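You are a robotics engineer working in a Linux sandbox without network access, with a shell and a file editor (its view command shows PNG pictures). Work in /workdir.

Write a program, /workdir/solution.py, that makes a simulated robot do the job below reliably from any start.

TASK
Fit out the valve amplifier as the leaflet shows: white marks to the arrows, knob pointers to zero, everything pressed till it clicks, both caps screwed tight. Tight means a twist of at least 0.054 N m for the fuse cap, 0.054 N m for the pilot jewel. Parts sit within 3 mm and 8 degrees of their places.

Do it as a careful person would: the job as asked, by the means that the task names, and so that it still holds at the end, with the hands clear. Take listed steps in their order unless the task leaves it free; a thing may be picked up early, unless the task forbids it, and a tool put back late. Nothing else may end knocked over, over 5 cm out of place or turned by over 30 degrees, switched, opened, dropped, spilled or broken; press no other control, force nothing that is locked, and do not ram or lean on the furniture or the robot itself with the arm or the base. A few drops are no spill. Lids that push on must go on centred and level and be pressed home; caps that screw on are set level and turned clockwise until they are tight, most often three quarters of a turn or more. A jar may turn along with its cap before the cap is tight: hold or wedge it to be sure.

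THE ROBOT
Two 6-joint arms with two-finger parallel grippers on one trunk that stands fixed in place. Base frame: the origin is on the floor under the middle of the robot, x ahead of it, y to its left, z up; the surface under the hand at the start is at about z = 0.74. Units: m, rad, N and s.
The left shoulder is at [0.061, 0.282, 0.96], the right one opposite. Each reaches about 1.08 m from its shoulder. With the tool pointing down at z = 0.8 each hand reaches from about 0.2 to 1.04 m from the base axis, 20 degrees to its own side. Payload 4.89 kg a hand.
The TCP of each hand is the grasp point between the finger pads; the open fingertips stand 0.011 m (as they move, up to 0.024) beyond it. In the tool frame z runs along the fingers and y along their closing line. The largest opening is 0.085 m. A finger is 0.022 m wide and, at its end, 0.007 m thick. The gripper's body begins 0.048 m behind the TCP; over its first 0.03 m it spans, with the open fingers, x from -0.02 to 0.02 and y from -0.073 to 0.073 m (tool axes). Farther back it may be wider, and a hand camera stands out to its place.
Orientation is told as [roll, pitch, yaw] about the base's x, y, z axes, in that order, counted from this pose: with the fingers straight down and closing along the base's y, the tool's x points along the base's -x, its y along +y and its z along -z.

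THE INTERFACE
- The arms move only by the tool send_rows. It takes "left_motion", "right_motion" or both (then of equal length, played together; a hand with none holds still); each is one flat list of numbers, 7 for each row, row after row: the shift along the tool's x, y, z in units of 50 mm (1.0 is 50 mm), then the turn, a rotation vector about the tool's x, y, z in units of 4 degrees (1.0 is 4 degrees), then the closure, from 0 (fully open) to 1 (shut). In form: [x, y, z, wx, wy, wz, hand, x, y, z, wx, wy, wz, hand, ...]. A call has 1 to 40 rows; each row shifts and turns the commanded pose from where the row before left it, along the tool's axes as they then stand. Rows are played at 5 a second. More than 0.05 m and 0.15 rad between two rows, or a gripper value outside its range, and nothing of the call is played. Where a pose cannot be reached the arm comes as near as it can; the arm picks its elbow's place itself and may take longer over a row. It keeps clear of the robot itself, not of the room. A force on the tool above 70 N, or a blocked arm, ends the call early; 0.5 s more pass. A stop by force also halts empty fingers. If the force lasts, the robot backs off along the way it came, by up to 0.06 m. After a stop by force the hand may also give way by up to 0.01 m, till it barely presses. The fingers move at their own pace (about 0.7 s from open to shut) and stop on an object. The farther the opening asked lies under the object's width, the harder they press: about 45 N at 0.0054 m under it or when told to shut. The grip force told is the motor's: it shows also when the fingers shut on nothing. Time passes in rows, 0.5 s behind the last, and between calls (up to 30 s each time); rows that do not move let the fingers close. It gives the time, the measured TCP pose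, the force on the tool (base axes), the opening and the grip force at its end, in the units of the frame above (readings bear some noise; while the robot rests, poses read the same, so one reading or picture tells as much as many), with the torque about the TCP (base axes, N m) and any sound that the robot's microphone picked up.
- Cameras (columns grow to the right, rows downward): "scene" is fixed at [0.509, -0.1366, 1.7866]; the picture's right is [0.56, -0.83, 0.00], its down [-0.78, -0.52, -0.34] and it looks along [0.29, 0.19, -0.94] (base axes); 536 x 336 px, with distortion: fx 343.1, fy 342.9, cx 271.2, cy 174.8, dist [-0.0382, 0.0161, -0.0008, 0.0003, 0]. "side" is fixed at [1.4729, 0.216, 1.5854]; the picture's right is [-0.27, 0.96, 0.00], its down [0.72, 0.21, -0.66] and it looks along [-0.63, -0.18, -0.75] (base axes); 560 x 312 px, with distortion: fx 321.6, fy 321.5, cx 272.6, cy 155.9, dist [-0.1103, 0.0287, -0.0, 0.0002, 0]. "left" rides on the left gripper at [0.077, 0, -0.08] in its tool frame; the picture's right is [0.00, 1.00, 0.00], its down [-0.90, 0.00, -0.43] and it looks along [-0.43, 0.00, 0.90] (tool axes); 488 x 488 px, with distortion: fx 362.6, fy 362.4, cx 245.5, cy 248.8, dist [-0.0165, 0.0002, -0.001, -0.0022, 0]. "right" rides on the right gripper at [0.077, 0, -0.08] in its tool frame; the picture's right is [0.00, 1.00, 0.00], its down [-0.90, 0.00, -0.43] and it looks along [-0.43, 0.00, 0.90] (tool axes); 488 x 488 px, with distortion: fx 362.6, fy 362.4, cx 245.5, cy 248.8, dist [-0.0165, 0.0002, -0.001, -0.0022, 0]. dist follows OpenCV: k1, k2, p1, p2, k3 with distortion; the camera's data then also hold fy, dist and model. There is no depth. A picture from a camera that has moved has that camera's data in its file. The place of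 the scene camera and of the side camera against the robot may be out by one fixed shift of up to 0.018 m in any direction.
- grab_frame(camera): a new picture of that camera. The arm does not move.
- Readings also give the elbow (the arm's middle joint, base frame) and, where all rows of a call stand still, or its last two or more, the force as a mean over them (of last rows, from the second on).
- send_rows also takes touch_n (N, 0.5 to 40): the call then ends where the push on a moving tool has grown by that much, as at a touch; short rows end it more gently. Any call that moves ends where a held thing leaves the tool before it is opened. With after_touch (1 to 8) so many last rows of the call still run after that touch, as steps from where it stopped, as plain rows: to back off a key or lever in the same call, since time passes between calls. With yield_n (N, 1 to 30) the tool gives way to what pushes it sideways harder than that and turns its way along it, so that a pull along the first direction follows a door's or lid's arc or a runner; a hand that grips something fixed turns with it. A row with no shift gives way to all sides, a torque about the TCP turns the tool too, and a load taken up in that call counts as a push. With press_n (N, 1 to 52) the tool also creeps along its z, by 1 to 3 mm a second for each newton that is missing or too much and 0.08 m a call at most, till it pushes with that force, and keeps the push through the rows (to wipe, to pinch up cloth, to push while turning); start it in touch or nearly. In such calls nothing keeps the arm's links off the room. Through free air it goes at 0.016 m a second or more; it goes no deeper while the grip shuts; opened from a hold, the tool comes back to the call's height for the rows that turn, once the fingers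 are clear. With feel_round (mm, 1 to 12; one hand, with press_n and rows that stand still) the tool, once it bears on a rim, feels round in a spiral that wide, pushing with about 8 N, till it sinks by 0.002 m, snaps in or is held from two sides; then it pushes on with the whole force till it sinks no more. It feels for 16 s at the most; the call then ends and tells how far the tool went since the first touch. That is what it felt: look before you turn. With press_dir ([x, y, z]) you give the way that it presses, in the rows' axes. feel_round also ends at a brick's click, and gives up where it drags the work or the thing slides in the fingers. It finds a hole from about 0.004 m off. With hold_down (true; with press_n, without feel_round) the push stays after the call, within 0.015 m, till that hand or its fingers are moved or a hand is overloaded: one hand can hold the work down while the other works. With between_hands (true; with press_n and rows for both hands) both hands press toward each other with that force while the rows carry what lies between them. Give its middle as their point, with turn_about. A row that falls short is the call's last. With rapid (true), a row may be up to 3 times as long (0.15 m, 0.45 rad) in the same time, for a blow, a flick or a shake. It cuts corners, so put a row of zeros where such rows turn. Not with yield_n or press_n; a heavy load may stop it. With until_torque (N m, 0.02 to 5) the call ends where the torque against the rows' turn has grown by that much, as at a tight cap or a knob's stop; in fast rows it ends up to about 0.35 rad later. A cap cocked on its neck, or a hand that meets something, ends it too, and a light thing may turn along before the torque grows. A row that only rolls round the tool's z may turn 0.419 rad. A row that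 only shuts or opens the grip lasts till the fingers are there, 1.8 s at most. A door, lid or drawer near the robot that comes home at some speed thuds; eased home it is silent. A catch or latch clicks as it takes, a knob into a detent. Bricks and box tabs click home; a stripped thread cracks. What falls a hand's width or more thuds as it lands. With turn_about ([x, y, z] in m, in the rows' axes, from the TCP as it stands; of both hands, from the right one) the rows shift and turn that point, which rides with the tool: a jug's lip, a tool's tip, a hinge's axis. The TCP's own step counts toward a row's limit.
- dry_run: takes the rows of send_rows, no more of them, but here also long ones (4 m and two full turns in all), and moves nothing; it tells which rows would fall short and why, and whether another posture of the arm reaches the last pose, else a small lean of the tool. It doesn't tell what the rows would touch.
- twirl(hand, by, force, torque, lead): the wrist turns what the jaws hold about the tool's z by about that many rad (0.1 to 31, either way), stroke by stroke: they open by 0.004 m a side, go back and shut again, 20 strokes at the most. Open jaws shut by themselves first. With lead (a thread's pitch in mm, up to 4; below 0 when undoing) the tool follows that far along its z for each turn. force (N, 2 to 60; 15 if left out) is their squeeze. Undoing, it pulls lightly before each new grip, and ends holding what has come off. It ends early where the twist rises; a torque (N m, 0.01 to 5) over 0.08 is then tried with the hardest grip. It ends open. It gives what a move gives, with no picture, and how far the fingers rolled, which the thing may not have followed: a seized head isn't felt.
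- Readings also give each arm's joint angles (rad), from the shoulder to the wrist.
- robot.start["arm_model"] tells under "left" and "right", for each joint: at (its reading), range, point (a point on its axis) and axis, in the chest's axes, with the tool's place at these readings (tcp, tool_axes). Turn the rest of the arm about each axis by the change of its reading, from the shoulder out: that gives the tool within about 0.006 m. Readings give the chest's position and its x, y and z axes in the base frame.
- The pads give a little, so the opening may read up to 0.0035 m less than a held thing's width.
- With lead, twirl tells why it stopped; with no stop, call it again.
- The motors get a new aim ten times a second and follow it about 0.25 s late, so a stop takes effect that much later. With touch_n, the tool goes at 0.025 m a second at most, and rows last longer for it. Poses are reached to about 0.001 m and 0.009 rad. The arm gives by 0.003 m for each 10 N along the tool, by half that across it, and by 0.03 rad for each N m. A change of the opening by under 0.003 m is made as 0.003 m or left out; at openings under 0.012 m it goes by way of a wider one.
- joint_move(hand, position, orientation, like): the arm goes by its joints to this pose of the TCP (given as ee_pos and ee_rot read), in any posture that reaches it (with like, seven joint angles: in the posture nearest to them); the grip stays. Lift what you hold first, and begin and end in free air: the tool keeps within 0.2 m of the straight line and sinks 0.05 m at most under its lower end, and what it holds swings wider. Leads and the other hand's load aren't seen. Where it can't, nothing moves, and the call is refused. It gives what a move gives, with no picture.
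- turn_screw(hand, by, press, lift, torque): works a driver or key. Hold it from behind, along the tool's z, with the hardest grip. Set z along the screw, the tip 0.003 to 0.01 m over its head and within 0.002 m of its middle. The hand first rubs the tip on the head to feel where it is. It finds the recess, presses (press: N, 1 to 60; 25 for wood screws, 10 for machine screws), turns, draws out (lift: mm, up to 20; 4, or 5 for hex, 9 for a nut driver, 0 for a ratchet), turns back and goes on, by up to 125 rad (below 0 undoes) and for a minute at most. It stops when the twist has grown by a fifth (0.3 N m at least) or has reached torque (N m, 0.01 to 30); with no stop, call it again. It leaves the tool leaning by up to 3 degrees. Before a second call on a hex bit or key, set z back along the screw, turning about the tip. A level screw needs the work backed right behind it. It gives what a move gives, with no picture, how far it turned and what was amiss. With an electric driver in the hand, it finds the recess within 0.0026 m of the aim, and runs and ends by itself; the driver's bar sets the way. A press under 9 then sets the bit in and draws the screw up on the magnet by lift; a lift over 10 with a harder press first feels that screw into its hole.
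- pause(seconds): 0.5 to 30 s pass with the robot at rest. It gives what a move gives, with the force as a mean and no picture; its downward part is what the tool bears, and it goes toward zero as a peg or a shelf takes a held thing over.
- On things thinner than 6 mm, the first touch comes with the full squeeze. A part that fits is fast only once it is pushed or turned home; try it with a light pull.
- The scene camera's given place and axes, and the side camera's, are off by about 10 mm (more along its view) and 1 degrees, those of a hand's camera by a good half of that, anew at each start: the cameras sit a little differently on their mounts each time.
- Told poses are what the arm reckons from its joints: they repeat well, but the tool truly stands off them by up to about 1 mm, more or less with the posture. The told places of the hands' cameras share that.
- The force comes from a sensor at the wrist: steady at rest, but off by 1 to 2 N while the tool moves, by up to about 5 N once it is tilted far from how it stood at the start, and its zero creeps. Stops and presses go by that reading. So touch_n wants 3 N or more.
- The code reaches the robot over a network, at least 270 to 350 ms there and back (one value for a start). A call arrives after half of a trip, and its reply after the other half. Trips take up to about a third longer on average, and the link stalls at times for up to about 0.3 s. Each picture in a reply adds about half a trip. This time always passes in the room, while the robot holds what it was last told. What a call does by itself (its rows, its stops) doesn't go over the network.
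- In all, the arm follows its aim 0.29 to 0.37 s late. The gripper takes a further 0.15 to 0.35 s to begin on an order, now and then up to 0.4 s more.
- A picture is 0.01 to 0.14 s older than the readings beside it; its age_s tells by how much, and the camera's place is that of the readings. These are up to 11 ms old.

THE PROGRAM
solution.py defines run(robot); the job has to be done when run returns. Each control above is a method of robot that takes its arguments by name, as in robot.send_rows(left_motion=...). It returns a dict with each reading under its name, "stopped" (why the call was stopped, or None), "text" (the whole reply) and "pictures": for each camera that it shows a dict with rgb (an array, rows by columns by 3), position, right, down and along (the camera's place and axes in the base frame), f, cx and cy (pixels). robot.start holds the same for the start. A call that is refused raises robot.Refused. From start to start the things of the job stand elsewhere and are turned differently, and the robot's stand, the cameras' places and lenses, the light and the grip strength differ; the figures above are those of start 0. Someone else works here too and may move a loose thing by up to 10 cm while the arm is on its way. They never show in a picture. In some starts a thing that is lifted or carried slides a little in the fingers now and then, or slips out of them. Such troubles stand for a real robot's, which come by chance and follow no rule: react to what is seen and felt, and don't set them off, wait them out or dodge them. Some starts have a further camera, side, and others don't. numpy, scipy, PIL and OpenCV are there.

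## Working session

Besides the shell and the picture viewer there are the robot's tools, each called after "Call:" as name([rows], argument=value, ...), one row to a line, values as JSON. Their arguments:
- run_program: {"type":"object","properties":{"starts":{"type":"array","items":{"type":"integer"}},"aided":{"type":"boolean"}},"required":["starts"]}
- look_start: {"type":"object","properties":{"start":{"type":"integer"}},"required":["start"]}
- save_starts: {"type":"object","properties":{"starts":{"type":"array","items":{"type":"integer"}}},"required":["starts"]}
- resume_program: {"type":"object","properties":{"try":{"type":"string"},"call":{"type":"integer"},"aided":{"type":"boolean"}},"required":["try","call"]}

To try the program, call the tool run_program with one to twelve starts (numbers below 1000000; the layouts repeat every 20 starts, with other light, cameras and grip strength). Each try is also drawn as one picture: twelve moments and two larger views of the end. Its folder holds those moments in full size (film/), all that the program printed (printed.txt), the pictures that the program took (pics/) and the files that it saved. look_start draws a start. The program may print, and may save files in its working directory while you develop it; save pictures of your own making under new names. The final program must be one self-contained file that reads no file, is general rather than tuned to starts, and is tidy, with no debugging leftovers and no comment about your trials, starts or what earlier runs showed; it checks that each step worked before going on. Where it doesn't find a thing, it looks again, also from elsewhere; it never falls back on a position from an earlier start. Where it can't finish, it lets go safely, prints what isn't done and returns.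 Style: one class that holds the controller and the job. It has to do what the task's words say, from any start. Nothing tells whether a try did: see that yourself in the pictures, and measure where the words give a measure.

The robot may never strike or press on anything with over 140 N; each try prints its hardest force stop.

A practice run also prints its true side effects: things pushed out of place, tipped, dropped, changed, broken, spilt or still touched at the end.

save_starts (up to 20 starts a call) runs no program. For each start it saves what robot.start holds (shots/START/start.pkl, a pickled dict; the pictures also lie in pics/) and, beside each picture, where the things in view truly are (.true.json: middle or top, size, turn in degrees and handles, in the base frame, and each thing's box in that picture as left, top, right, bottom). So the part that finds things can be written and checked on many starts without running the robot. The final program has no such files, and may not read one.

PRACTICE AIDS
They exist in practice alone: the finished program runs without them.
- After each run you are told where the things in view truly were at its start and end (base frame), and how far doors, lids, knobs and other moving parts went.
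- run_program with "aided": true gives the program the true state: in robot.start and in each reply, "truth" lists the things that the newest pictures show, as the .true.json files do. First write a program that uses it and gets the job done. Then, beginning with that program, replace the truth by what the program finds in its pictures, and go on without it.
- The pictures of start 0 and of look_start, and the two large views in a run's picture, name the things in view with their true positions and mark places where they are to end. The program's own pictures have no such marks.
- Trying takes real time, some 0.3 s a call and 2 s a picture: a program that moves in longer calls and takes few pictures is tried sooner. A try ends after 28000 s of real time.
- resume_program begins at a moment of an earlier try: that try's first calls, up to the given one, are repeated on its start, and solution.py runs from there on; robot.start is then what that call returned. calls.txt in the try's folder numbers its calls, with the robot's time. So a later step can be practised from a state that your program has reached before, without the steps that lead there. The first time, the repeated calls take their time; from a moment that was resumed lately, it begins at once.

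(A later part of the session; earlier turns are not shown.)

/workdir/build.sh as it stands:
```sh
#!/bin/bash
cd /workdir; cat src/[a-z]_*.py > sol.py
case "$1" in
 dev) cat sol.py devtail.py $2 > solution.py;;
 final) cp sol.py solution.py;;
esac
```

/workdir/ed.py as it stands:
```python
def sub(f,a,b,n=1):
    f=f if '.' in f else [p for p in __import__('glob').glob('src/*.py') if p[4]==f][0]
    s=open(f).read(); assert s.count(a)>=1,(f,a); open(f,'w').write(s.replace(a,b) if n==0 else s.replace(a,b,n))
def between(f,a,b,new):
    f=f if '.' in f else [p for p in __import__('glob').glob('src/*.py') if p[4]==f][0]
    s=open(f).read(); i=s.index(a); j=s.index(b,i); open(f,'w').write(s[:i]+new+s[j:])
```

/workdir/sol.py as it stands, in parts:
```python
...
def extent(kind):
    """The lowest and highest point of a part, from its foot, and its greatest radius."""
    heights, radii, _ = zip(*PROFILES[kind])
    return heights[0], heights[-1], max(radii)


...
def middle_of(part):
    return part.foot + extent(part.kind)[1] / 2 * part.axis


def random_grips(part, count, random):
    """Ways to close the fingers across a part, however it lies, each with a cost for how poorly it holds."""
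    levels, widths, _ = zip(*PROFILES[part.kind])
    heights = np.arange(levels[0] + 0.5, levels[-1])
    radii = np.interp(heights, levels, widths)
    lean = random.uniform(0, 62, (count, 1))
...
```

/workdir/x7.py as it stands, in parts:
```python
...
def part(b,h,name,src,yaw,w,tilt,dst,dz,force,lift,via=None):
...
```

```bash
cd /workdir && cat src/e_main.py
```

```text
class Fitter:
    """Works one hand at a time. A step that goes wrong raises RuntimeError and is tried afresh."""

    def __init__(self, robot):
        self.robot = robot
        self.reply = robot.start
        self.arms = robot.start["arm_model"]
        self.chest = 1000 * np.array(robot.start["chest position"]), np.array(robot.start["chest axes"])
        self.hand = None
        self.aim = None
        self.opening = FULL_OPENING
        self.clicked = False
        self.sight = {}       # for each hand: the amplifier's pose, the camera's seat and its colour gains
        self.loose, self.fitted = [], []
        self.stands = []      # the parts as they stood at first
        self.racks = []
        self.earlier = []     # views of the table before the work, without the parts
        self.held = None      # the part in the hand, in the tool frame
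        self.home = None      # the same part where it was taken from
        self.trail = None     # where the part that was last handled should be
        self.fumbles = 0      # grips that have failed in a row
        self.setbacks = 0     # in the step at hand
        self.random = np.random.default_rng(0)

    # ------------------------------------------------------------ readings and plain moves

    def reading(self, name):
        return np.array(self.reply[f"{self.hand}_{name}"])

    def pose(self):
        axes = Rotation.from_euler("xyz", self.reading("ee_rot")).as_matrix() @ FINGERS_DOWN
        return 1000 * self.reading("ee_pos"), axes

    def width(self):
        return 1000 * float(self.reading("width"))

    def note(self, reply):
        """Take in the robot's reply."""
        before = self.held and middle_of(self.in_hand())
        self.reply = reply
        heard = [line for line in reply["text"].splitlines() if line.startswith("heard")]
        self.clicked |= any(sound in line for line in heard for sound in ("snap", "click"))
        if self.held and self.width() < self.held.width - 2:
            lost, self.held, self.aim = self.in_hand(), None, self.pose()
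            back = before - middle_of(lost)
            self.trail = middle_of(lost) + unit(back) * min(np.linalg.norm(back) / 2, 100)
            raise RuntimeError(f"the {lost.kind} slipped out of the fingers")

    def play(self, rows, **options):
        closure = float(np.clip(1 - self.opening / FULL_OPENING, 0, 1))
        motion = [float(value) for row in rows for value in (*row, closure)]
        self.note(self.robot.send_rows(**{f"{self.hand}_motion": motion}, **options))
        return self.reply["stopped"]

    def slide(self, position, axes=None, pace=45.0, turn_pace=8.0, **options):
        """Move in a straight line; tells why the robot stopped short, if it did."""
        start, start_axes = self.aim
        axes = start_axes if axes is None else axes
        first, last = attitude(start_axes), attitude(axes)
        angle = np.hypot(*(last - first)[:2]) + abs(last - first)[2]
        count = int(max(np.linalg.norm(position - start) / pace, angle / turn_pace)) + 1
        way = turning(first, last, np.linspace(0, 1, count + 1))
        step = (position - start) / count
        rows = [np.r_[step @ now / ROW_SHIFT, Rotation.from_matrix(now.T @ then).as_rotvec(degrees=True) / ROW_TURN]
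                for now, then in zip(way, way[1:])]
        self.aim = position, axes
        for done in range(0, count, ROWS_PER_CALL):
            stopped = self.play(rows[done:done + ROWS_PER_CALL], **options)
            if stopped or "out of reach" in self.reply["text"]:
                self.aim = self.pose()
                return stopped or "out of reach"
        return None

    def move(self, position, axes=None, **options):
        """Move through free air, and make up for what the commanded pose has drifted."""
        axes = self.aim[1] if axes is None else axes
        for _ in range(2):
            stopped = self.slide(position, axes, **options)
            if stopped:
                raise RuntimeError(f"the {self.hand} hand was stopped: {stopped}")
            got, got_axes = self.pose()
            if np.linalg.norm(got - position) < 1.0 and angle_between(got_axes, axes) < 0.6:
                return
            self.aim = got, got_axes

    def rise(self, height):
        self.move(self.aim[0] + height * UP, pace=15)

    def set_opening(self, opening):
        self.opening = opening
        self.play([np.zeros(6)])

    def press(self, force, rows=8, **options):
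        """Push straight down, whatever the tool's lean."""
        down = [float(value) for value in -UP @ self.aim[1]]
        self.play([np.zeros(6)] * rows, press_n=force, press_dir=down, **options)
        self.aim = self.pose()

    def moment(self, point):
        """The mean moment on the hand about this point, in N m."""
        self.note(self.robot.pause(seconds=1))
        return self.reading("torque") - np.cross((point - self.pose()[0]) / 1000, self.reading("mean force"))

    # ------------------------------------------------------------ finding the way

    @property
    def chassis(self):
        return self.sight[self.hand].chassis

    @property
    def board(self):
        return self.chassis[2] - PANEL_HEIGHT

    def reaches(self, position, axes):
        """Whether the arm gets the tool there, with its wrist clear of the room."""
        origin, chest = self.chest
        wrist = wrist_places(self.arms[self.hand], chest @ (position - origin), chest @ axes)
        if wrist is None:
            return False
        return self.hand not in self.sight or self.gap(np.c_[origin + wrist @ chest, (WRIST_RADIUS,) * 2]) > 0

    def reaches_all(self, poses, lift):
        """Whether the arm gets to each of these poses, and that far above it."""
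        return all(self.reaches(position + height * UP, axes) for position, axes in poses for height in (0, lift))

    def blocks(self, points):
        """For each point and each fixed block: how far beside it and how far above it the point lies."""
        boxes = [(-2000, 2000, -2000, 2000, -PANEL_HEIGHT - BOARD_THICKNESS), (*BOARD, -PANEL_HEIGHT), (*CHASSIS, 0),
                 (*LEAFLET, 200), *self.racks, *[(*box, TRANSFORMER_TOP) for box in TRANSFORMERS]]
        x, y, z = np.moveaxis((points[..., None, :3] - self.chassis[:3]) @ turn(UP, self.chassis[3]), -1, 0)
        (x0, x1, y0, y1, top), (px, py, radius, height) = zip(*boxes), zip(*POSTS)
        beside = outside(np.maximum(x0 - x, x - x1), np.maximum(y0 - y, y - y1)), np.hypot(x - px, y - py) - radius
        return np.concatenate(beside, -1), z - (top + height)

    def gap(self, balls, without=None):
        """The least room between these balls (in the last two axes) and all that stands on the table."""
        room = outside(*self.blocks(balls)).min(-1)
        for part in self.loose + self.fitted:
            if part is not without:
                room = np.minimum(room, distance_to(part, balls[..., :3]))
        return (room - balls[..., 3]).min(-1)

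    def balls(self, position, axes, width=None):
        """The hand at this pose as balls: with this opening, or else as it is now, with what it holds."""
        balls = hand_balls(width or max(self.width(), self.opening))
        if self.held and not width:
            balls = np.vstack([balls, part_balls(self.held)])
        return placed(balls, position, axes)

    def travel(self, goal, goal_axes):
        """Go there by the shortest way that is in reach and keeps clear: straight, or up, across and down."""
        lifts = np.arange(0, 120, 3)
        if lift := lifts[np.argmax(self.gap(self.balls(self.aim[0] + np.outer(lifts, UP), self.aim[1])) > 0)]:
            self.rise(lift)
        start, start_axes = self.aim
        ways = [[start, start, goal, goal]]
        for height in max(start[2], goal[2]) + np.arange(0, 200, 15):
            for limit in (max(start[0], goal[0]) - back for back in (0, 40, 80, 130)):
                ways.append([start, *(np.array([min(end[0], limit), end[1], height]) for end in (start, goal)), goal])
        first, last = attitude(start_axes), attitude(goal_axes)
        ends = [(end, self.gap(self.balls(end, axes))) for end, axes in ((start, start_axes), (goal, goal_axes))]
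        best = None
        for way in sorted(ways, key=lambda way: np.linalg.norm(np.diff(way, axis=0), axis=1).sum()):
            lengths = np.linalg.norm(np.diff(way, axis=0), axis=1) / 15 + (0, np.linalg.norm(last - first) / 10, 0)
            stages = np.concatenate([leg + np.linspace(0, 1, 2 + int(length)) for leg, length in enumerate(lengths)])
            places = np.column_stack([np.interp(stages, range(4), track) for track in np.transpose(way)])
            turns = np.array(turning(first, last, (stages - 1).clip(0, 1)))
            wanted = np.min([room - 1 + 0.2 * np.linalg.norm(places - end, axis=1) for end, room in ends], 0)
            lack = (np.minimum(wanted, 14) - self.gap(self.balls(places, turns))).max()
            tests = np.searchsorted(stages, (1, 2, 1.33, 1.67))
            if (not best or lack < best[0] - 2) and all(map(self.reaches, places[tests], turns[tests])):
                best = lack, way
                if lack <= 0:
                    break
        if not best or best[0] > 10:
            raise RuntimeError(f"the {self.hand} hand has no clear way to {goal.round()}")
        for corner, axes in zip(best[1][1:], (start_axes, goal_axes, goal_axes)):
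            if np.linalg.norm(corner - self.aim[0]) > 0.1 or not np.allclose(axes, self.aim[1], atol=0.002):
                self.move(corner, axes)

    def within_reach(self, position, yaw):
        """That pose with the fingers down if the hand reaches it, else one further back and leant forward."""
        for back in range(0, 400, 15):
            pose = position - (back, 0, 0), tool_axes(yaw, min(back / 3, 30))
            if self.reaches(*pose):
                return pose
        raise RuntimeError(f"the {self.hand} hand cannot get near {position.round()}")

    def park(self):
        rest = np.array([600, 400 * HANDS[self.hand], TABLE + 280]), tool_axes()
        (self.travel if self.hand in self.sight else self.move)(*rest)

    def use(self, hand):
        if hand != self.hand:
            if self.hand:
                self.park()
            self.hand = hand
            self.aim, self.opening = self.pose(), self.width()

    # ------------------------------------------------------------ looking

    def look(self):
        picture = self.robot.grab_frame(camera=self.hand)["pictures"][self.hand]
        sight = self.sight.get(self.hand)
        view = remounted(make_view(picture, sight.gain), sight.mount) if sight else make_view(picture)
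        hide_fingers(view, *self.pose(), self.width())
        return view

    def rough_chassis(self):
        """Guesses at the amplifier's pose: from the fixed cameras, then from the hand's, high over the table."""
        level, yaws = TABLE + 58, np.arange(-90, 91, 6.0)
        for camera in ("scene", "side"):
            if camera in self.robot.start["pictures"]:
                view = make_view(self.robot.grab_frame(camera=camera)["pictures"][camera])
                yield match_chassis(view, (780, 0, level), 260, yaws)[1]
        for y in (0, 150, -150):
            self.move(*self.within_reach(np.array([740, y, TABLE + 350]), 0))
            yield match_chassis(self.look(), (800, y, level), 160, yaws)[1]

    def find_amplifier(self):
        """Find the amplifier, and from its sockets and dials how this hand's camera sits."""
        side = HANDS[self.hand]
        for rough in self.rough_chassis():
            self.move(*self.within_reach(on_panel(rough, (-70, 20 * side, 230)), 0))
            views = [self.look()]
            score, chassis = match_chassis(views[0], rough[:3], 70, rough[3] + np.arange(-8, 9, 2.0))
            if score < 0.35:
                continue
            for x, y, yaw, lean in CALIBRATION_POSES:
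                pose = on_panel(chassis, (x, y * side, 122 - lean * 0.7)), tool_axes(yaw * side, lean)
                if self.reaches(*pose):
                    self.move(*pose)
                    views.append(self.look())
            chassis, mount, agreeing = calibrate(views, chassis)
            if agreeing >= 6 * max(len(views), 4):
                gain = white_balance([remounted(view, mount) for view in views], chassis)
                self.sight[self.hand] = Record(chassis=chassis, mount=mount, gain=gain)
                return
        raise RuntimeError("the amplifier was not found")

    def follow_amplifier(self):
        """See whether the board has been pushed; if so, all that stands on it has gone along."""
        views = self.look_round(on_panel(self.chassis, (-40, 0, 0)), 260)
        chassis, _, agreeing = calibrate(views, self.chassis)
        yaw = chassis[3] - self.chassis[3]
        rotation = turn(UP, yaw)
        shift = (chassis[:3] - rotation @ self.chassis[:3]) * (1, 1, 0)
        if agreeing >= 12 and np.linalg.norm((chassis - self.chassis) * (1, 1, 0, 3)) > 2:
            for sight in self.sight.values():
                sight.chassis = np.r_[rotation @ sight.chassis[:3] + shift, sight.chassis[3] + yaw]
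            for parts in (self.loose, self.fitted, self.stands):
                parts[:] = [carried(part, rotation, shift) for part in parts]

    def area(self, x, y):
        return on_panel(self.sight["right"].chassis, (x, y, 30 - PANEL_HEIGHT))

    def survey(self):
        """Look over this hand's half of the table; gives what may be parts that stand there."""
        middle, side = (self.area(x, y * HANDS[self.hand]) for x, y in AREAS)
        self.earlier += self.look_round(middle, 300)
        views, leads = self.look_round(side, 300), []
        self.earlier += views
        for kind, way in HANDLING.items():
            guess = Record(kind=kind, foot=np.r_[side[:2], self.board + way.level], axis=UP, sunk=way.sunk, mark=None)
            count = 16 if way.sunk else 3 + sum(step[0] == kind for step in STEPS)
            leads += [self.with_mark(part, views) for part in search_part([guess], views, (210, 140), count)]
        for lead in leads:
            if lead.kind in MARKS and lead.mark is None:   # it may be no more than a patch of light
                lead.score /= 2
        return leads

    def take_stock(self, leads):
        """Note the parts and their racks; a doubtful lead gets a closer look first."""
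        for part in sorted(leads, key=lambda part: -part.score):
            if part.score > 0.07 and part.kind in self.missing() \
                    and self.gap(np.array([(*(part.foot + 20 * UP), 0)])) > 0.7 * extent(part.kind)[2]:
                if part.score < 0.2:
                    self.use(self.hand_for(part.foot))
                    views = self.look_round(middle_of(part), 180)
                    part = self.with_mark(fit_part(part, views, 1.5 * np.eye(3)), views) if views else part
                if part.score > 0.17:
                    self.loose.append(part)
< truncated lines 285-533 >
...alg.norm(rest) > 1 and np.linalg.norm(self.reading("wrist_force") - free) < 4:
                self.slide(self.aim[0] + 1.5 * unit(rest))
        return np.linalg.norm(position - self.pose()[0])

    def take(self, part, plan):
        """Grip a part as planned and lift it, with a look from over it and one with the fingers round it."""
        top = max(part.foot[2], part.foot[2] + extent(part.kind)[1] * part.axis[2])
        above = max(top + 32 - plan.position[2], 35) * way_out(plan.axes)
        self.set_opening(plan.opening)
        self.travel(plan.position + above, plan.axes)
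        seen = self.check(part, 2.5)
        position = plan.position + seen.foot - part.foot
        vars(part).update(foot=seen.foot, mark=seen.mark)
        self.move(position + above)
        self.fumbles += 1
        if self.approach(position) > 3.5:
            self.forget(part)
            raise RuntimeError(f"the fingers met something on their way to the {part.kind}")
        self.check(part, 1.5)
        self.forget(part)
        self.set_opening(0)
        if not -4 < self.width() - plan.width < 7:
            raise RuntimeError(f"the fingers did not close on the {part.kind}")
        position, axes = self.pose()
        self.home, self.fumbles = moved(part, tool=axes), 0
        self.held = moved(carried(part, axes.T, -position @ axes), sunk=-99, width=self.width())
        self.held.foot[1] = 0
        self.rise(25)

    def plan_pushing(self, part):
        """A stroke of the shut fingers that starts just behind the part and takes it into the open."""
        (_, high, radius), count, shut = extent(part.kind), 12000, hand_balls(0)
        low, top = (-180, -120, 0, 8, -12, -radius), (180, 120, 40, 35, 12, 0)
        askew, yaw, lean, back, aside, level = self.random.uniform(low, top, (count, 6)).T
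        askew *= self.random.choice((1, 0.1), count)
        ways, axes = heading(bearing(part.axis) + self.random.choice((0, 180), count) + askew), tool_axes(yaw, lean)
        along = abs(ways @ part.axis).clip(0, 1)
        back += along * high / 2 + np.sqrt(1 - along ** 2) * radius
        tips = middle_of(part) - back[:, None] * ways + aside[:, None] * np.cross(UP, ways) + np.outer(level, UP)
        strokes = Record(position=tips - FINGERTIP * axes[..., 2], axes=axes, way=ways,
                         cost=0.1 * lean + 0.5 * abs(aside) + 8 * ways[:, 0])

        def hand_at(forward, height):
            return placed(shut, strokes.position + forward * strokes.way + height * UP, strokes.axes)

        start, over, touch, through = ((distance_to(part, balls[..., :3]) - balls[..., 3]).min(1)
                                       for balls in map(hand_at, (0, 0, 12, 22), (0, 15, 0, 0)))
        strokes.cost += 3 * through.clip(-6)
        strokes = pick(strokes, (start > 2.5) & (over > 2.5) & (touch < 0) & (through < -1.5))
        path = map(hand_at, (0, 0, 0, 12, 25, 38, 50, 50), (40, 20, 0, 0, 0, 0, 0, 25))
        clear = np.min([self.gap(balls, part) for balls in path], 0)
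        lift = 3 + 0.7 * radius
        for ahead in (15, 40, 70):
            shifts = np.pad(ahead * strokes.way + lift * UP, ((0, 0), (0, 1)))
            room = self.gap((part_balls(part) + shifts[:, None])[:, :, None], part).clip(None, lift) / lift
            strokes.cost -= 25 * room.mean(1) + 25 * room.min(1).clip(None, 0)
        for k in np.argsort(strokes.cost - 6 * clear.clip(None, 4)):
            stroke = pick(strokes, k)
            if clear[k] > 0.5 and self.reaches_all([(stroke.position, stroke.axes)], 50):
                return stroke
        raise RuntimeError(f"the {part.kind} lies where the hand can't get at it")

    def push_free(self, part):
        """Push a part that can't be gripped into the open; gives its likely pose."""
        self.fumbles = 0
        stroke = self.plan_pushing(part)
        self.set_opening(0)
        self.travel(stroke.position + 40 * UP, stroke.axes)
        self.forget(part)
        self.approach(stroke.position)
        start = self.aim[0]
        self.slide(start + 50 * stroke.way, pace=4, touch_n=8)
        self.slide(self.aim[0] - 4 * stroke.way)
        part = moved(part, foot=part.foot + self.aim[0] - start - 3 * stroke.way)
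        self.rise(40)
        return part

    def inspect(self):
        """See how the part sits in the fingers; it counts as slid or tilted only where that fits clearly better."""
        position, axes = self.pose()
        views = [self.look()]
        part = self.in_hand()
        sight = unit(middle_of(part) - views[0].origin)
        sideways, across = axes[:, 1], np.cross(axes[:, 1], sight)
        (_, high, radius), steepest = extent(part.kind), way_out(axes)
        starts = [moved(part, foot=part.foot - drop * steepest) for drop in np.arange(0, min(high / 3, 2 * radius), 6)]
        slid = [fit_part(start, views, [2 * steepest, 0.7 * across, 0.3 * sideways]) for start in starts]
        fits = [fit_part(part, views, [0.4 * across, 0.3 * sideways]), max(slid, key=lambda fit: fit.score)]
        if MARKS.get(part.kind) is STRIPE:
            tilted = fit_part(part, views, [2 * across, 1.5 * sideways, 1.5 * sight], 3 * crosswise(part.axis))
            if np.linalg.norm(swing(part.axis, tilted.axis)) > 3:
                fits.append(tilted)
        fit = self.with_mark(reduce(lambda plain, bold: bold if bold.score > 1.3 * plain.score else plain, fits), views)
        if fit.score > 0.05:
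            if fit.mark is None or part.mark is not None and fit.mark @ part.mark < 0.87:
                fit.mark = part.mark   # a part can't spin far between the fingers
            self.held = carried(fit, axes.T, -position @ axes)

    def release(self):
        """Take the push off, open the fingers and draw them up over the part; gives the part as it was left."""
        self.press(1, rows=4)
        part, self.held = self.in_hand(), None
        self.trail = middle_of(part)
        self.set_opening(part.width + 8)
        self.rise(max(part.foot[2] + extent(part.kind)[1] * part.axis[2] + 32 - self.aim[0][2], 30))
        return part

    # ------------------------------------------------------------ fitting a part

    def hover(self, place):
        """Bring the held part over its place, with room for it to have slid, and look until it hangs true."""
        lifts = np.arange(place.sunk + 7, 120)
        column = np.array([[(*(place.foot + lift * UP), 0)] for lift in lifts])
        lift = lifts[np.argmax(self.gap(column) > 6)] - extent(place.kind)[0] + 10
        over = moved(place, foot=place.foot + lift * UP)
        self.travel(*self.holding_at(over))
        for _ in range(3):
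            self.inspect()
            position, axes = self.holding_at(over)
            change = np.linalg.norm(position - self.aim[0]) + angle_between(axes, self.aim[1]) / 2
            self.move(position, axes)
            if change < 2.5:
                break

    def height_over(self, place):
        return self.in_hand().foot[2] - place.foot[2]

    def lower(self, place):
        """Lower the held part until it touches."""
        self.slide(self.aim[0] - (self.height_over(place) + 3) * UP, pace=2.5, touch_n=3)

    def set_down(self, place):
        """Put the held part by, feeling for the hole if it rests on the rim; gives the part as it was left."""
        for _ in range(3):
            self.hover(place)
            self.lower(place)
            if self.height_over(place) > 4 and place.axis[2] > 0.995:
                self.press(6, feel_round=4)
                self.lower(place)
            if self.height_over(place) < 4 or place.axis[2] < 0.995:
                break
            self.rise(15)
        return moved(self.release(), sunk=place.sunk)

    def ease_over(self, seat):
        """Get a shield past the rims under it by small steps to the side that bears; rubbing would turn the valve."""
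        for _ in range(5):
            if self.height_over(seat) > 9:
                self.press(12)
            if self.height_over(seat) <= 9:
                return
            pivot = self.in_hand().foot
            loaded = self.moment(pivot)
            self.rise(6)
            self.move(self.aim[0] + 1.2 * unit(np.cross(UP, loaded - self.moment(pivot))))
            self.lower(seat)

    def insert(self, seat):
        """Press the held part home: till it clicks or, the fuse, down to the holder's floor."""
        kind = seat.kind

        def home():
            return self.clicked or kind == "fuse" and self.height_over(seat) < 2.5

        for reach in (3, 3, 4, 4):
            self.hover(seat)
            self.clicked = False
            self.lower(seat)
            if kind == "shield":
                self.ease_over(seat)
            elif self.height_over(seat) > 4.5:
                self.press(HANDLING[kind].push, feel_round=reach)
            for more in (0, 4, 7):
                if not home() and self.height_over(seat) < 9:
                    self.press(HANDLING[kind].push + more)
            if home():
                self.release()
                return
            self.press(1, rows=4)
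            self.rise(15)
        raise RuntimeError(f"the {kind} would not go home")

    def screw_on(self, seat):
        """Set the held cap on its thread and turn it until it is tight."""
        for _ in range(4):
            self.hover(seat)
            self.lower(seat)
            self.press(HANDLING[seat.kind].push, feel_round=2)
            if self.height_over(seat) < 6.5:
                break
            self.rise(15)
        else:
            raise RuntimeError(f"the {seat.kind} would not sit on its thread")
        self.press(3, rows=4)
        self.held, middle = None, self.aim[0]
        for _ in range(24):
            stroke = np.radians(attitude(self.aim[1])[2] - self.chassis[3] + STROKE)
            self.note(self.robot.twirl(hand=self.hand, by=float(stroke), force=15, torque=0.07, lead=1.5))
            self.aim, self.opening = self.pose(), self.width()
            back = np.r_[middle[:2], self.aim[0][2]], tool_axes(self.chassis[3] + STROKE)
            if self.reply["stopped"] and self.tighten(*back):
                self.rise(35)
                return
            self.move(*back)
        raise RuntimeError(f"the {seat.kind} would not tighten")

    def tighten(self, position, axes):
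        """Turn the cap between the fingers on, a little at a time; tells whether it bore the twist."""
        self.move(position, axes)
        free, opening = self.moment(position)[2], self.opening
        self.set_opening(0)
        for _ in range(20):
            self.slide(self.aim[0], turn(UP, -4) @ self.aim[1], turn_pace=1)
            if tight := self.moment(position)[2] - free > 2 * TIGHT:
                break
        self.set_opening(opening)
        return tight

    def confirm(self, seat):
        """See that the part stands in its seat with its mark the right way; if not, it counts as loose."""
        views = [self.look()]
        part = self.with_mark(fit_part(seat, views, np.diag([0.7, 0.7, 0.3]), crosswise(UP)), views)
        if part.score < 0.05:
            raise RuntimeError(f"the {seat.kind} is not in its seat")
        if part.mark is not None and abs(wrap(bearing(part.mark) - bearing(seat.mark))) > 4.5:
            self.loose.append(part)
            raise RuntimeError(f"the mark of the {seat.kind} points the wrong way")
        return part

    def fit(self, kind, place, height):
        """One step of the leaflet. A part that lies awkwardly is first put by in a handier way, or pushed free."""
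        def seat():
            mark = heading(self.chassis[3] + (ZERO if "knob" in kind else ARROW)) if kind in MARKS else None
            return Record(kind=kind, foot=on_panel(self.chassis, (*place, height)), axis=UP, sunk=0, mark=mark)

        for moves in range(6):
            part = self.find(seat())
            self.use(self.hand_for(middle_of(part)))
            if plan := self.plan_fitting(part, seat()):
                self.take(part, plan)
                (self.screw_on if kind in CAPS else self.insert)(plan.place)
                self.fitted.append(self.confirm(seat()))
                return
            if self.fumbles < 2 or abs(part.axis[2]) > 0.7:
                plan = self.plan_moving(part, seat(), moves)
                if not plan and abs(part.foot[1] - self.chassis[1]) < 250:
                    self.use("left" if self.hand == "right" else "right")
                    plan = self.plan_moving(part, seat(), moves)
            if plan:
                self.take(part, plan)
                part = self.examine(self.set_down(plan.place), seat())
            else:
                self.use(self.hand_for(middle_of(part)))
                part = self.examine(self.push_free(part), seat())
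            if part.score > 0.17:
                self.loose.append(part)
        raise RuntimeError(f"no grip on the {kind} would do")

    def let_go(self):
        """Put back what is held or, if that fails or it is slipping, lower it where it is; then draw the hand clear."""
        self.aim = self.pose()
        try:
            if self.held:
                self.set_down(moved(self.home, mark=None))
        except RuntimeError as setback:
            print(f"Setback: {setback}.")
        if self.held or self.width() > 3 and self.reading("finger_force") > 5:
            self.slide(self.aim[0] - 200 * UP, pace=4, touch_n=4)
        if self.held:
            self.release()
        self.set_opening(max(self.opening, self.width() + 8))
        self.slide(self.aim[0] + 40 * UP, pace=15)

    def persist(self, step):
        """Do a step, and try it afresh after each setback."""
        self.setbacks = 0
        while self.setbacks < 12:
            try:
                if self.setbacks:
                    self.let_go()
                    self.follow_amplifier()
                return self.fit(*step)
            except RuntimeError as setback:
                self.setbacks += 1
                print(f"Setback: {setback}.")
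        raise RuntimeError("too many setbacks")

    def work(self):
        try:
            for hand in HANDS:
                self.use(hand)
            leads = []
            for hand in ("right", "left"):
                self.use(hand)
                self.find_amplifier()
                leads += self.survey()
            self.take_stock(leads)
            self.trail = self.chassis[:3]
            for step in STEPS:
                self.persist(step)
            print("The amplifier is fitted out.")
        except Exception as reason:
            print(f"Stopped: {reason}. Not fitted:", ", ".join(step[0] for step in STEPS[len(self.fitted):]))
        for action in (self.let_go, self.park):
            try:
                action()
            except (RuntimeError, self.robot.Refused) as reason:
                print(f"The hand could not be drawn clear: {reason}.")


def run(robot):
    Fitter(robot).work()
```

```bash
cd /workdir && sed -n 283,410p src/e_main.py
```

```text
                if part.score > 0.17:
                    self.loose.append(part)
                    self.stands.append(moved(part))
        for stand in self.stands:
            for view in self.earlier:
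                hide_part(view, stand)
            way = HANDLING[stand.kind]
            x, y, _ = (stand.foot - self.chassis[:3]) @ turn(UP, self.chassis[3])
            if half := 22 if way.level else 14 if way.sunk else 0:
                self.racks.append((x - half, x + half, y - 35, y + 35, way.level + way.sunk - PANEL_HEIGHT))

    def with_mark(self, part, views):
        return moved(part, mark=read_mark(part, views) if part.kind in MARKS else None)

    def missing(self):
        """The kinds of which not all parts are accounted for."""
        return list(Counter(step[0] for step in STEPS) - Counter(part.kind for part in self.loose + self.fitted))

    def forget(self, part):
        self.loose = [other for other in self.loose if other is not part]
        self.trail = middle_of(part)

    def look_round(self, point, distance):
        """Views of the point from all sides that the hand can get to."""
        views = []
        for yaw, leans in ((0, (25, 35)), *[(yaw, (0, 15, 30)) for yaw in (60, 120, 0, -60, -120)]):
            poses = [(point - axes @ (CAMERA_AT + (distance + further) * CAMERA_LOOKS), axes)
                     for lean in leans for axes in [turn([0, 1, 0], -lean) @ tool_axes(yaw)] for further in (0, 40, 80)]
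            for pose in poses:
                if self.gap(self.balls(*pose, FULL_OPENING)) > 15 and self.reaches(*pose):
                    self.travel(*pose)
                    if self.opening < FULL_OPENING:
                        self.set_opening(FULL_OPENING)
                    views.append(self.look())
                    break
        return views

    def hide_known(self, views, seat):
        """Strike the known parts out of the views; those that have gone from their places are forgotten."""
        for part in self.loose + self.fitted:
            facing = [view for view in views if sample(view.free, project(view, middle_of(part)[None]))[0] > 0.5]
            fit = fit_part(part, facing, np.eye(3)) if len(facing) > 2 else None
            if fit and fit.score < 0.09 and not part.sunk and any(part is other for other in self.loose):
                self.loose = [other for other in self.loose if other is not part]
            elif np.linalg.norm((part.foot - seat.foot)[:2]) > 10:
                for view in views:
                    hide_part(view, fit if fit and fit.score > 0.09 else part)

    def locate(self, kind, views, point, reach, count):
        """The likeliest poses of a part that may lie any way within `reach` of the point."""
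        _, high, radius = extent(kind)
        spreads = np.array([(1, 1, 1), (1, 1, 1), (1, 1, 0.1), (1, 1, 0.1), (0.05, 0.05, 1)])
        axes = unit(self.random.normal(size=(count, 3)) * spreads[np.arange(count) % len(spreads)])
        middles = point + np.multiply(reach, self.random.uniform(-1, 1, (count, 3)))
        for batch in np.array_split(middles, 40):
            beside, above = self.blocks(batch)
            batch[:, 2] -= np.where(beside < 0, above, np.inf).min(1)
        resting = abs(axes[:, 2]) * high / 2 + np.hypot(*axes.T[:2]) * radius
        middles[:, 2] += resting + self.random.uniform(-14, 18, count)

        def possible(poses):
            room = self.gap(np.c_[poses[:, :3], np.zeros(len(poses))][:, None])
            return (room > 0.6 * radius - 3) & (room < high / 2 + 15)

        return search_fallen(kind, np.hstack([middles, axes]), views, possible)

    def examine(self, part, seat):
        """A close look at a part from all sides: its best pose, upright if that fits about as well."""
        views = self.look_round(middle_of(part), 200)
        if len(views) < 2:
            return moved(part, score=0)
        self.hide_known(views, seat)
        fits = [fit_freely(part, views), *self.locate(part.kind, views, middle_of(part), 30, 60000)]
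        best = max(fits, key=lambda fit: fit.score)
        if abs(best.axis[2]) > 0.85:
            half = extent(part.kind)[1] / 2
            straight = [fit_part(moved(best, foot=middle_of(best) - half * axis, axis=axis), views, 2 * np.eye(3))
                        for axis in (UP, -UP)]
            best = max(zip((1, 1.2, 1.12), [best] + straight), key=lambda pair: pair[0] * pair[1].score)[1]
        if part.kind == "fuse" and best.axis @ (-1, 0, 3) < 0:   # its ends are alike: the handier one is its top
            best = moved(best, foot=2 * middle_of(best) - best.foot, axis=-best.axis)
        return self.with_mark(best, views)

    def search(self, point, seat, sure):
        """Look round the point for all missing parts, however they lie; gives finds that score under `sure`."""
        self.use(self.hand_for(point))
        doubtful = []
        views = self.look_round(point, 300)
        self.hide_known(views, seat)
        compared = [view for view in views if discount(view, self.earlier)]
        views, enough = (compared, 0.14) if len(compared) > 1 else (views, 0.22)
        for view in views if len(compared) < 2 else ():
            hide(view, on_panel(self.chassis, list(product(CHASSIS[:2], CHASSIS[2:], (0, -PANEL_HEIGHT)))))
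        for kind in self.missing() if len(views) > 1 else ():
            leads = self.locate(kind, views, point, (240, 150, 0), 500000)
            leads += [fit_part(moved(place, kind=kind), views, np.diag([1, 1, 3]))
                      for place in self.stands + [seat] if place.kind == kind]
            leads, found = sorted(leads, key=lambda lead: -lead.score), []
            for lead in leads:
                if lead.score > 0.7 * enough and apart(lead, found + self.loose) \
                        and len(found) < 3 and all(other.score < 0.2 for other in found):
                    part = self.examine(lead, seat)
                    found.append(moved(part, score=np.sqrt(part.score * fit_freely(part, views, 0.5).score)))
            best = max(found, key=lambda part: part.score, default=None)
            if best and best.score > enough:
                (self.loose if best.score > sure else doubtful).append(best)
                for view in views:
                    hide_part(view, best)
        return doubtful

    def find(self, seat):
        """The nearest loose part for this seat. Missing parts are sought first, from where one was last.

        After repeated setbacks, a doubtful find counts only if there is no better one anywhere.
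        """
        if self.trail is not None:
            doubtful = []
            for areas in (AREAS, FURTHER_AREAS):
                points = [self.area(x, y * side) for x, y in areas for side in (1, -1)]
                for point in sorted(points, key=lambda point: np.linalg.norm(point - self.trail)):
                    if self.missing():
                        doubtful += self.search(point, seat, 0.25 if self.setbacks > 1 else 0)
            for part in sorted(doubtful, key=lambda part: -part.score):
                if part.kind in self.missing() and apart(part, self.loose):
                    self.loose.append(part)
            self.trail = None
        parts = [part for part in self.loose if part.kind == seat.kind]
        if not parts:
```

```bash
cd /workdir && sed -n 410,535p src/e_main.py; cat r822.py; cat t822b.py
```

```text
        if not parts:
            raise LookupError(f"no {seat.kind} was found")
        return min(parts, key=lambda part: np.linalg.norm(part.foot - seat.foot))

    def hand_for(self, place):
        return "left" if place[1] > self.chassis[1] else "right"

    # ------------------------------------------------------------ taking a part

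    def in_hand(self):
        position, axes = self.pose()
        return carried(self.held, axes, position)

    def holding_at(self, place):
        """The tool's pose that has the held part like `place`, its mark included."""
        rotation = turn(swing(place.tool @ self.held.axis, place.axis), 1) @ place.tool
        if self.held.mark is not None and place.mark is not None:
            rotation = turn(UP, bearing(place.mark) - bearing(rotation @ self.held.mark)) @ rotation
        return place.foot - rotation @ self.held.foot, rotation

    def plan_fitting(self, part, seat):
        """A grip on an upright part with which it can go straight into its seat, or None."""
        way = HANDLING[part.kind]
        if part.axis[2] < 0.995 or (part.mark is None) != (seat.mark is None):
            return None
        change = 0 if part.mark is None else wrap(bearing(seat.mark) - bearing(part.mark))
        options = []
        for lean in way.lean + np.array([0, 5, 10, 20]):
            for yaw in np.arange(-130, 131, 10):
                end_yaw = 0 if part.mark is None else wrap(yaw + change)
                ends = [(part.foot + way.grip * UP, tool_axes(yaw, lean)),
                        (seat.foot + way.grip * UP, tool_axes(end_yaw, lean))]
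                room = min(self.gap(self.balls(*ends[0], way.width + 14), part),
                           self.gap(self.balls(*ends[1], way.width + 8), part) + 3)
                if room > 0 and abs(end_yaw) <= 50:
                    options.append((2 * lean + abs(end_yaw) + 0.3 * abs(yaw) + 15 * max(2.5 - room, 0), ends))
        for _, ends in sorted(options, key=lambda option: option[0]):
            if self.reaches_all(ends, 55):
                return Record(position=ends[0][0], axes=ends[0][1], width=way.width, opening=way.width + 14,
                              place=moved(seat, tool=ends[1][1]))
        return None

    def resting_places(self, part):
        """Where the part could be put by: the nearest free places to stand it, and the nearest to lay it."""
        way, (_, high, radius) = HANDLING[part.kind], extent(part.kind)
        spots = [on_panel(self.chassis, (-155, y, -PANEL_HEIGHT)) for y in range(-350, 351, 50) if y]
        holes = [stand.foot for stand in self.stands
                 if HANDLING[stand.kind].level == way.level and (way.level or stand.kind == part.kind)]

        def free(places, room):
            places = [place for place in places
                      if all(distance_to(other, place + 10 * UP) > room for other in self.loose if other is not part)]
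            return sorted(places, key=lambda place: np.linalg.norm(place - part.foot))[:4]

        standing = free(holes, radius) if way.level or way.sunk else free(spots, 50)
        beside = [spot for spot in spots if not standing or self.hand_for(spot) == self.hand_for(standing[0])]
        lying = [(spot + radius * UP - high / 2 * axis, axis)
                 for spot in free(beside, 70)[:2] for axis in heading((125, -125))]
        return [(foot, UP) for foot in standing] + lying

    def free_grips(self, part):
        """Grips on the part for which the hand has room; the fingertips may just touch what it lies on."""
        batches = []
        for _ in range(150):
            grips = random_grips(part, 500, self.random)
            room = self.gap(placed(hand_balls(grips.opening), grips.position + 2 * UP, grips.axes))
            grips.cost -= 15 * room.clip(None, 3.5)
            batches.append(vars(pick(grips, room > 0)))
        return Record(**{name: np.concatenate([batch[name] for batch in batches]) for name in batches[0]})

    def plan_moving(self, part, seat, moves):
        """A grip, and a place where it leaves the part handier for fitting; None if there are none.

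        The more `moves` the part has had, the more it is worth to stand it up rather than lay it down.
        """
        grips, places, count = self.free_grips(part), np.array(self.resting_places(part)), 100000
        if not len(grips.cost) or not len(places):
            return None
        grips = pick(grips, self.random.integers(len(grips.cost), size=count))
        feet, axes = places[self.random.integers(len(places), size=count)].transpose(1, 0, 2)
        flat = axes[:, 2] < 0.5
        tip = self.random.choice((90, -90), count) * flat
        yaw = np.where(flat, wrap(bearing(axes.T) + 90 - tip), self.random.uniform(-140, 140, count))
        lean = wrap(bearing(-(part.axis @ grips.axes).T[::-2]) - tip)
        tools = tool_axes(yaw, lean)
        turns = tools @ grips.axes.transpose(0, 2, 1)
        positions = feet + np.einsum("nij,nj->ni", turns, grips.position - part.foot)
        distances = np.linalg.norm(feet - part.foot, axis=1)
        costs = grips.cost + (170 + 300 * moves) * flat + lean ** 2 / 80 + 0.1 * (abs(yaw) + distances)
        if seat.mark is not None:
            hidden = UP if abs(part.axis[2]) < 0.7 else seat.mark
            marks = turns @ (-hidden if part.mark is None else part.mark)
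            costs += 0.6 * np.where(flat, 0, abs(wrap(bearing(marks.T) - bearing(seat.mark))))
        order = np.flatnonzero(abs(lean) < 60)
        for batch in np.array_split(order[np.argsort(costs[order])], 150):
            room = self.gap(placed(hand_balls(grips.width[batch] + 8), positions[batch] + 2 * UP, tools[batch]), part)
            ranks = np.argsort(costs[batch] - 6 * room.clip(None, 6))
            for k in batch[ranks[room[ranks] > 0]][:8]:
                ends = (grips.position[k], grips.axes[k]), (positions[k], tools[k])
                way_in = grips.position[k] + np.outer(range(15, 120, 15), way_out(grips.axes[k]))
                clear = self.gap(placed(hand_balls(grips.opening[k]), way_in, grips.axes[k])).min() > 2
                if clear and self.reaches_all(ends, 60):
                    sunk = HANDLING[part.kind].sunk * (not flat[k])
                    place = moved(part, foot=feet[k], axis=axes[k], mark=None, sunk=sunk, tool=tools[k])
                    return moved(pick(grips, k), place=place)
        return None

    def check(self, part, slack):
        """An upright part as the hand's camera now shows it; one view tells too little of a lying one."""
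        if part.axis[2] < 0.995:
            return part
        views = [self.look()]
        fit = self.with_mark(fit_part(part, views, np.diag([slack, slack, 0.3])), views)
        if fit.score < 0.08 or np.linalg.norm(fit.foot - part.foot) > 3 * slack:
            self.forget(part)
            raise RuntimeError(f"the {part.kind} is no longer where it was")
        return moved(fit, mark=part.mark if fit.mark is None else fit.mark)

    def approach(self, position):
        """Go there unless the hand bears on something first; tells how far short it has stayed."""
        free = self.reading("wrist_force")
        for _ in range(10 if self.slide(position, pace=10, touch_n=6) else 0):
            rest = position - self.aim[0]
            if np.linalg.norm(rest) > 1 and np.linalg.norm(self.reading("wrist_force") - free) < 4:
                self.slide(self.aim[0] + 1.5 * unit(rest))
        return np.linalg.norm(position - self.pose()[0])
from dv import *
import json,glob,os
RUN=os.environ.get('RUN','048_start822')
FS={int(f.split('/')[-1].split('_')[0]):f for f in glob.glob(f'runs/{RUN}/pics/*_[lr]*.json')}
NS=sorted(n for n in FS if n)
def raw(n):
    c=json.load(open(FS[n])); c['rgb']=cv2.imread(FS[n][:-4]+'png')[...,::-1]; return c
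def hand(n): return 'left' if 'left' in FS[n] else 'right'
def tcp(c):
    d,a,r=(np.array(c[k]) for k in('down','along','right')); x=-0.9026*d-0.4305*a; z=-0.4305*d+0.9026*a
    return np.array(c['position'])*1000-77*x+80*z,np.column_stack([x,r,z])
S={}
for h in HANDS:
    ns=[n for n in NS if hand(n)==h][:6]; V=[make_view(raw(n)) for n in ns]
    ch,mount,ag=calibrate(V,np.array([837,20,797.5,0.])); S[h]=Record(chassis=ch,mount=mount,gain=white_balance([remounted(v,mount) for v in V],ch))
def load(n,w=85):
    c=raw(n); s=S[hand(n)]; v=remounted(make_view(c,s.gain),s.mount); hide_fingers(v,*tcp(c),w); v.n=n; return v
def rng(a,b): return [load(n) for n in NS if a<=n<=b]
def P(kind,x,y,z=748.5): return Record(kind=kind,foot=np.array([x,y,z],float),axis=UP,sunk=0,mark=None)
def fitter(h):
    F=object.__new__(Fitter); vars(F).update(hand=h,sight=S,loose=[],fitted=[],stands=[],racks=[],earlier=[],held=None,random=np.random.default_rng(0),blanks=[]); return F
def groups(a,b):
    out=[];last=None
    for n in NS:
        if a<=n<=b:
            c=raw(n); p=np.array(c['position'])*1000; al=np.array(c['along']); al=al/np.linalg.norm(al)
            d=(p[2]-758)/-al[2]; q=p+d*al
            if last is None or np.linalg.norm(q-last)>22 or abs(d-ld)>90: out.append([q,d,[]])
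            out[-1][2].append(n); last,ld=q,d
    return out
from r822 import *
import sys
R=[n for n in NS if hand(n)=='right']; L=[n for n in NS if hand(n)=='left']
for h,ns,sg in(('right',R[12:18],-1),('left',L[12:18],1)):
    V=[load(n) for n in ns]; side=on_panel(S['right'].chassis,(-20,330*sg,-19)); print(h,ns)
    g=P('cream knob',side[0],side[1],S[h].chassis[2]-49)
    for p in search_part([g],V,(210,140),5): print('  ',p.foot,round(p.score,3))
```

```bash
cd /workdir && python - <<'E'
from ed import *
sub('d','''    return part.foot + extent(part.kind)[1] / 2 * part.axis

''','''    return part.foot + extent(part.kind)[1] / 2 * part.axis


def apart(part, others):
    """Whether the part lies too far from each of the others to be the same thing."""
    return all(np.linalg.norm(middle_of(part) - middle_of(other)) > 25 for other in others)

''')
E
./build.sh; awk 'length>120' sol.py; python unused.py; diff final_v5.py sol.py; cat dv.py; cmp solution.py final_v5.py && echo same
```

```text
unused def __init__
no doc __init__
no doc play
no doc look
undefined set()
658a659,663
> def apart(part, others):
>     """Whether the part lies too far from each of the others to be the same thing."""
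>     return all(np.linalg.norm(middle_of(part) - middle_of(other)) > 25 for other in others)
> 
> 
732a738
>         self.setbacks = 0     # in the step at hand
976a983,985
>         for lead in leads:
>             if lead.kind in MARKS and lead.mark is None:   # it may be no more than a patch of light
>                 lead.score /= 2
1071,1072c1080,1081
<     def search(self, point, seat):
<         """Look round the point for all missing parts, however they lie."""
---
>     def search(self, point, seat, sure):
>         """Look round the point for all missing parts, however they lie; gives finds that score under `sure`."""
1073a1083
>         doubtful = []
1086,1087c1096,1097
<                 new = all(np.linalg.norm(middle_of(lead) - middle_of(other)) > 25 for other in found + self.loose)
<                 if new and lead.score > 0.7 * enough and len(found) < 3 and all(other.score < 0.2 for other in found):
---
>                 if lead.score > 0.7 * enough and apart(lead, found + self.loose) \
>                         and len(found) < 3 and all(other.score < 0.2 for other in found):
1092c1102
<                 self.loose.append(best)
---
>                 (self.loose if best.score > sure else doubtful).append(best)
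1094a1105
>         return doubtful
1097c1108,1111
<         """The nearest loose part for this seat. Missing parts are sought first, from where one was last."""
---
>         """The nearest loose part for this seat. Missing parts are sought first, from where one was last.
> 
>         After repeated setbacks, a doubtful find counts only if there is no better one anywhere.
>         """
1098a1113
>             doubtful = []
1103c1118,1121
<                         self.search(point, seat)
---
>                         doubtful += self.search(point, seat, 0.25 if self.setbacks > 1 else 0)
>             for part in sorted(doubtful, key=lambda part: -part.score):
>                 if part.kind in self.missing() and apart(part, self.loose):
>                     self.loose.append(part)
1504c1522,1523
<         for setbacks in range(12):
---
>         self.setbacks = 0
>         while self.setbacks < 12:
1506c1525
<                 if setbacks:
---
>                 if self.setbacks:
1510a1530
>                 self.setbacks += 1
from sol import *
import pickle,functools
np.set_printoptions(precision=2,suppress=True,linewidth=200)
M=pickle.load(open('mounts.pkl','rb'))
@functools.lru_cache(2)
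def shots(run,s): return pickle.load(open(f'runs/{run}_start{s}/shots.pkl','rb'))
def view(run,s,i):
    t,h,r=shots(run,s)[i]; v=remounted(make_view(r['pictures'][h],M[s,h][2]),M[s,h][1]); v.tag=t; v.hand=h; v.truth=r.get('truth',[])
    st=r['state']; v.tcp=1000*np.array(st[h+'_ee_pos']); v.tool=Rotation.from_euler('xyz',st[h+'_ee_rot']).as_matrix()@FINGERS_DOWN; v.width=1000*st[h+'_width']
    if 'hide_fingers' in globals(): hide_fingers(v,v.tcp,v.tool,v.width)
    return v
def rgb(im): return np.uint8((np.exp(im)-20).clip(0,255))
def elev(v,foot,h0,h1,half,ppm=6,grid=5):
    foot=np.array(foot,float); d=unit((foot-v.origin)*[1,1,0]); side=np.array([d[1],-d[0],0])
    t=(np.arange(-half*ppm,half*ppm)+0.5)/ppm; zz=h1-(np.arange((h1-h0)*ppm)+0.5)/ppm
    X=foot+t[None,:,None]*side+zz[:,None,None]*UP; im=rgb(sample(v.image,project(v,X))).copy()
    for z in range(int(np.ceil(h0/grid))*grid,h1+1,grid):
        y=int((h1-z)*ppm)
        if z%10==0: cv2.putText(im,str(z),(0,y+4),0,0.4,(255,0,255),1)
        for k in range(-(half//grid)*grid,half+1,grid): cv2.circle(im,(int((k+half)*ppm),y),1,(255,0,255) if k else (0,255,0),-1)
    return im
def row(ims):
    H=max(i.shape[0] for i in ims); return np.hstack([np.pad(i,((0,H-i.shape[0]),(0,0),(0,0))) for i in ims])
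def col(ims):
    W=max(i.shape[1] for i in ims); return np.vstack([np.pad(i,((0,0),(0,W-i.shape[1]),(0,0))) for i in ims])
def grid(ims,n): return col([row(ims[i:i+n]) for i in range(0,len(ims),n)])
def show(im,n='a'): cv2.imwrite(f'v/{n}.png',im[...,::-1])
def crop(v,pts,size=240,marks=(),pad=8):
    uv=project(v,np.array(pts,float)).reshape(-1,2); c=(uv.min(0)+uv.max(0))/2; half=(uv.max(0)-uv.min(0)).max()/2+pad
    k=size/2/half; t=-(np.arange(size)+0.5-size/2)/k
    px=np.stack(np.broadcast_arrays(c[0]+t[None],c[1]+t[:,None]),-1)
    im=rgb(cv2.remap(v.image,np.float32(px),None,cv2.INTER_CUBIC)).copy()
    im[sample(v.free,px)<0.5]//=np.uint8([1,2,2])
    for m,colr in marks:
        for p in np.reshape(m,(-1,2)):
            q=size/2-0.5-(p-c)*k; cv2.circle(im,tuple(np.int32(q*8)),8,colr,-1,cv2.LINE_AA,3)
    return im
TRUE=[('power valve',925,265,764.5),('power valve',925,335,764.5),('rectifier',925,405,764.5),('input transformer',840,335,764.5),('can',840,265,764.5),('can',840,405,764.5),
('preamp valve',925,-225,764.5),('preamp valve',925,-295,764.5),('preamp valve',925,-365,764.5),('shield',840,-225,748.5),('shield',840,-295,748.5),('shield',840,-365,748.5),
('bulb',758,265,748.5),('fuse',758,335,748.5),('jewel',690,300,748.5),('fuse cap',690,370,748.5),('red knob',760,-365,748.5),('cream knob',760,-225,748.5),('cream knob',690,-260,748.5),('black knob',760,-295,748.5)]
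same
```

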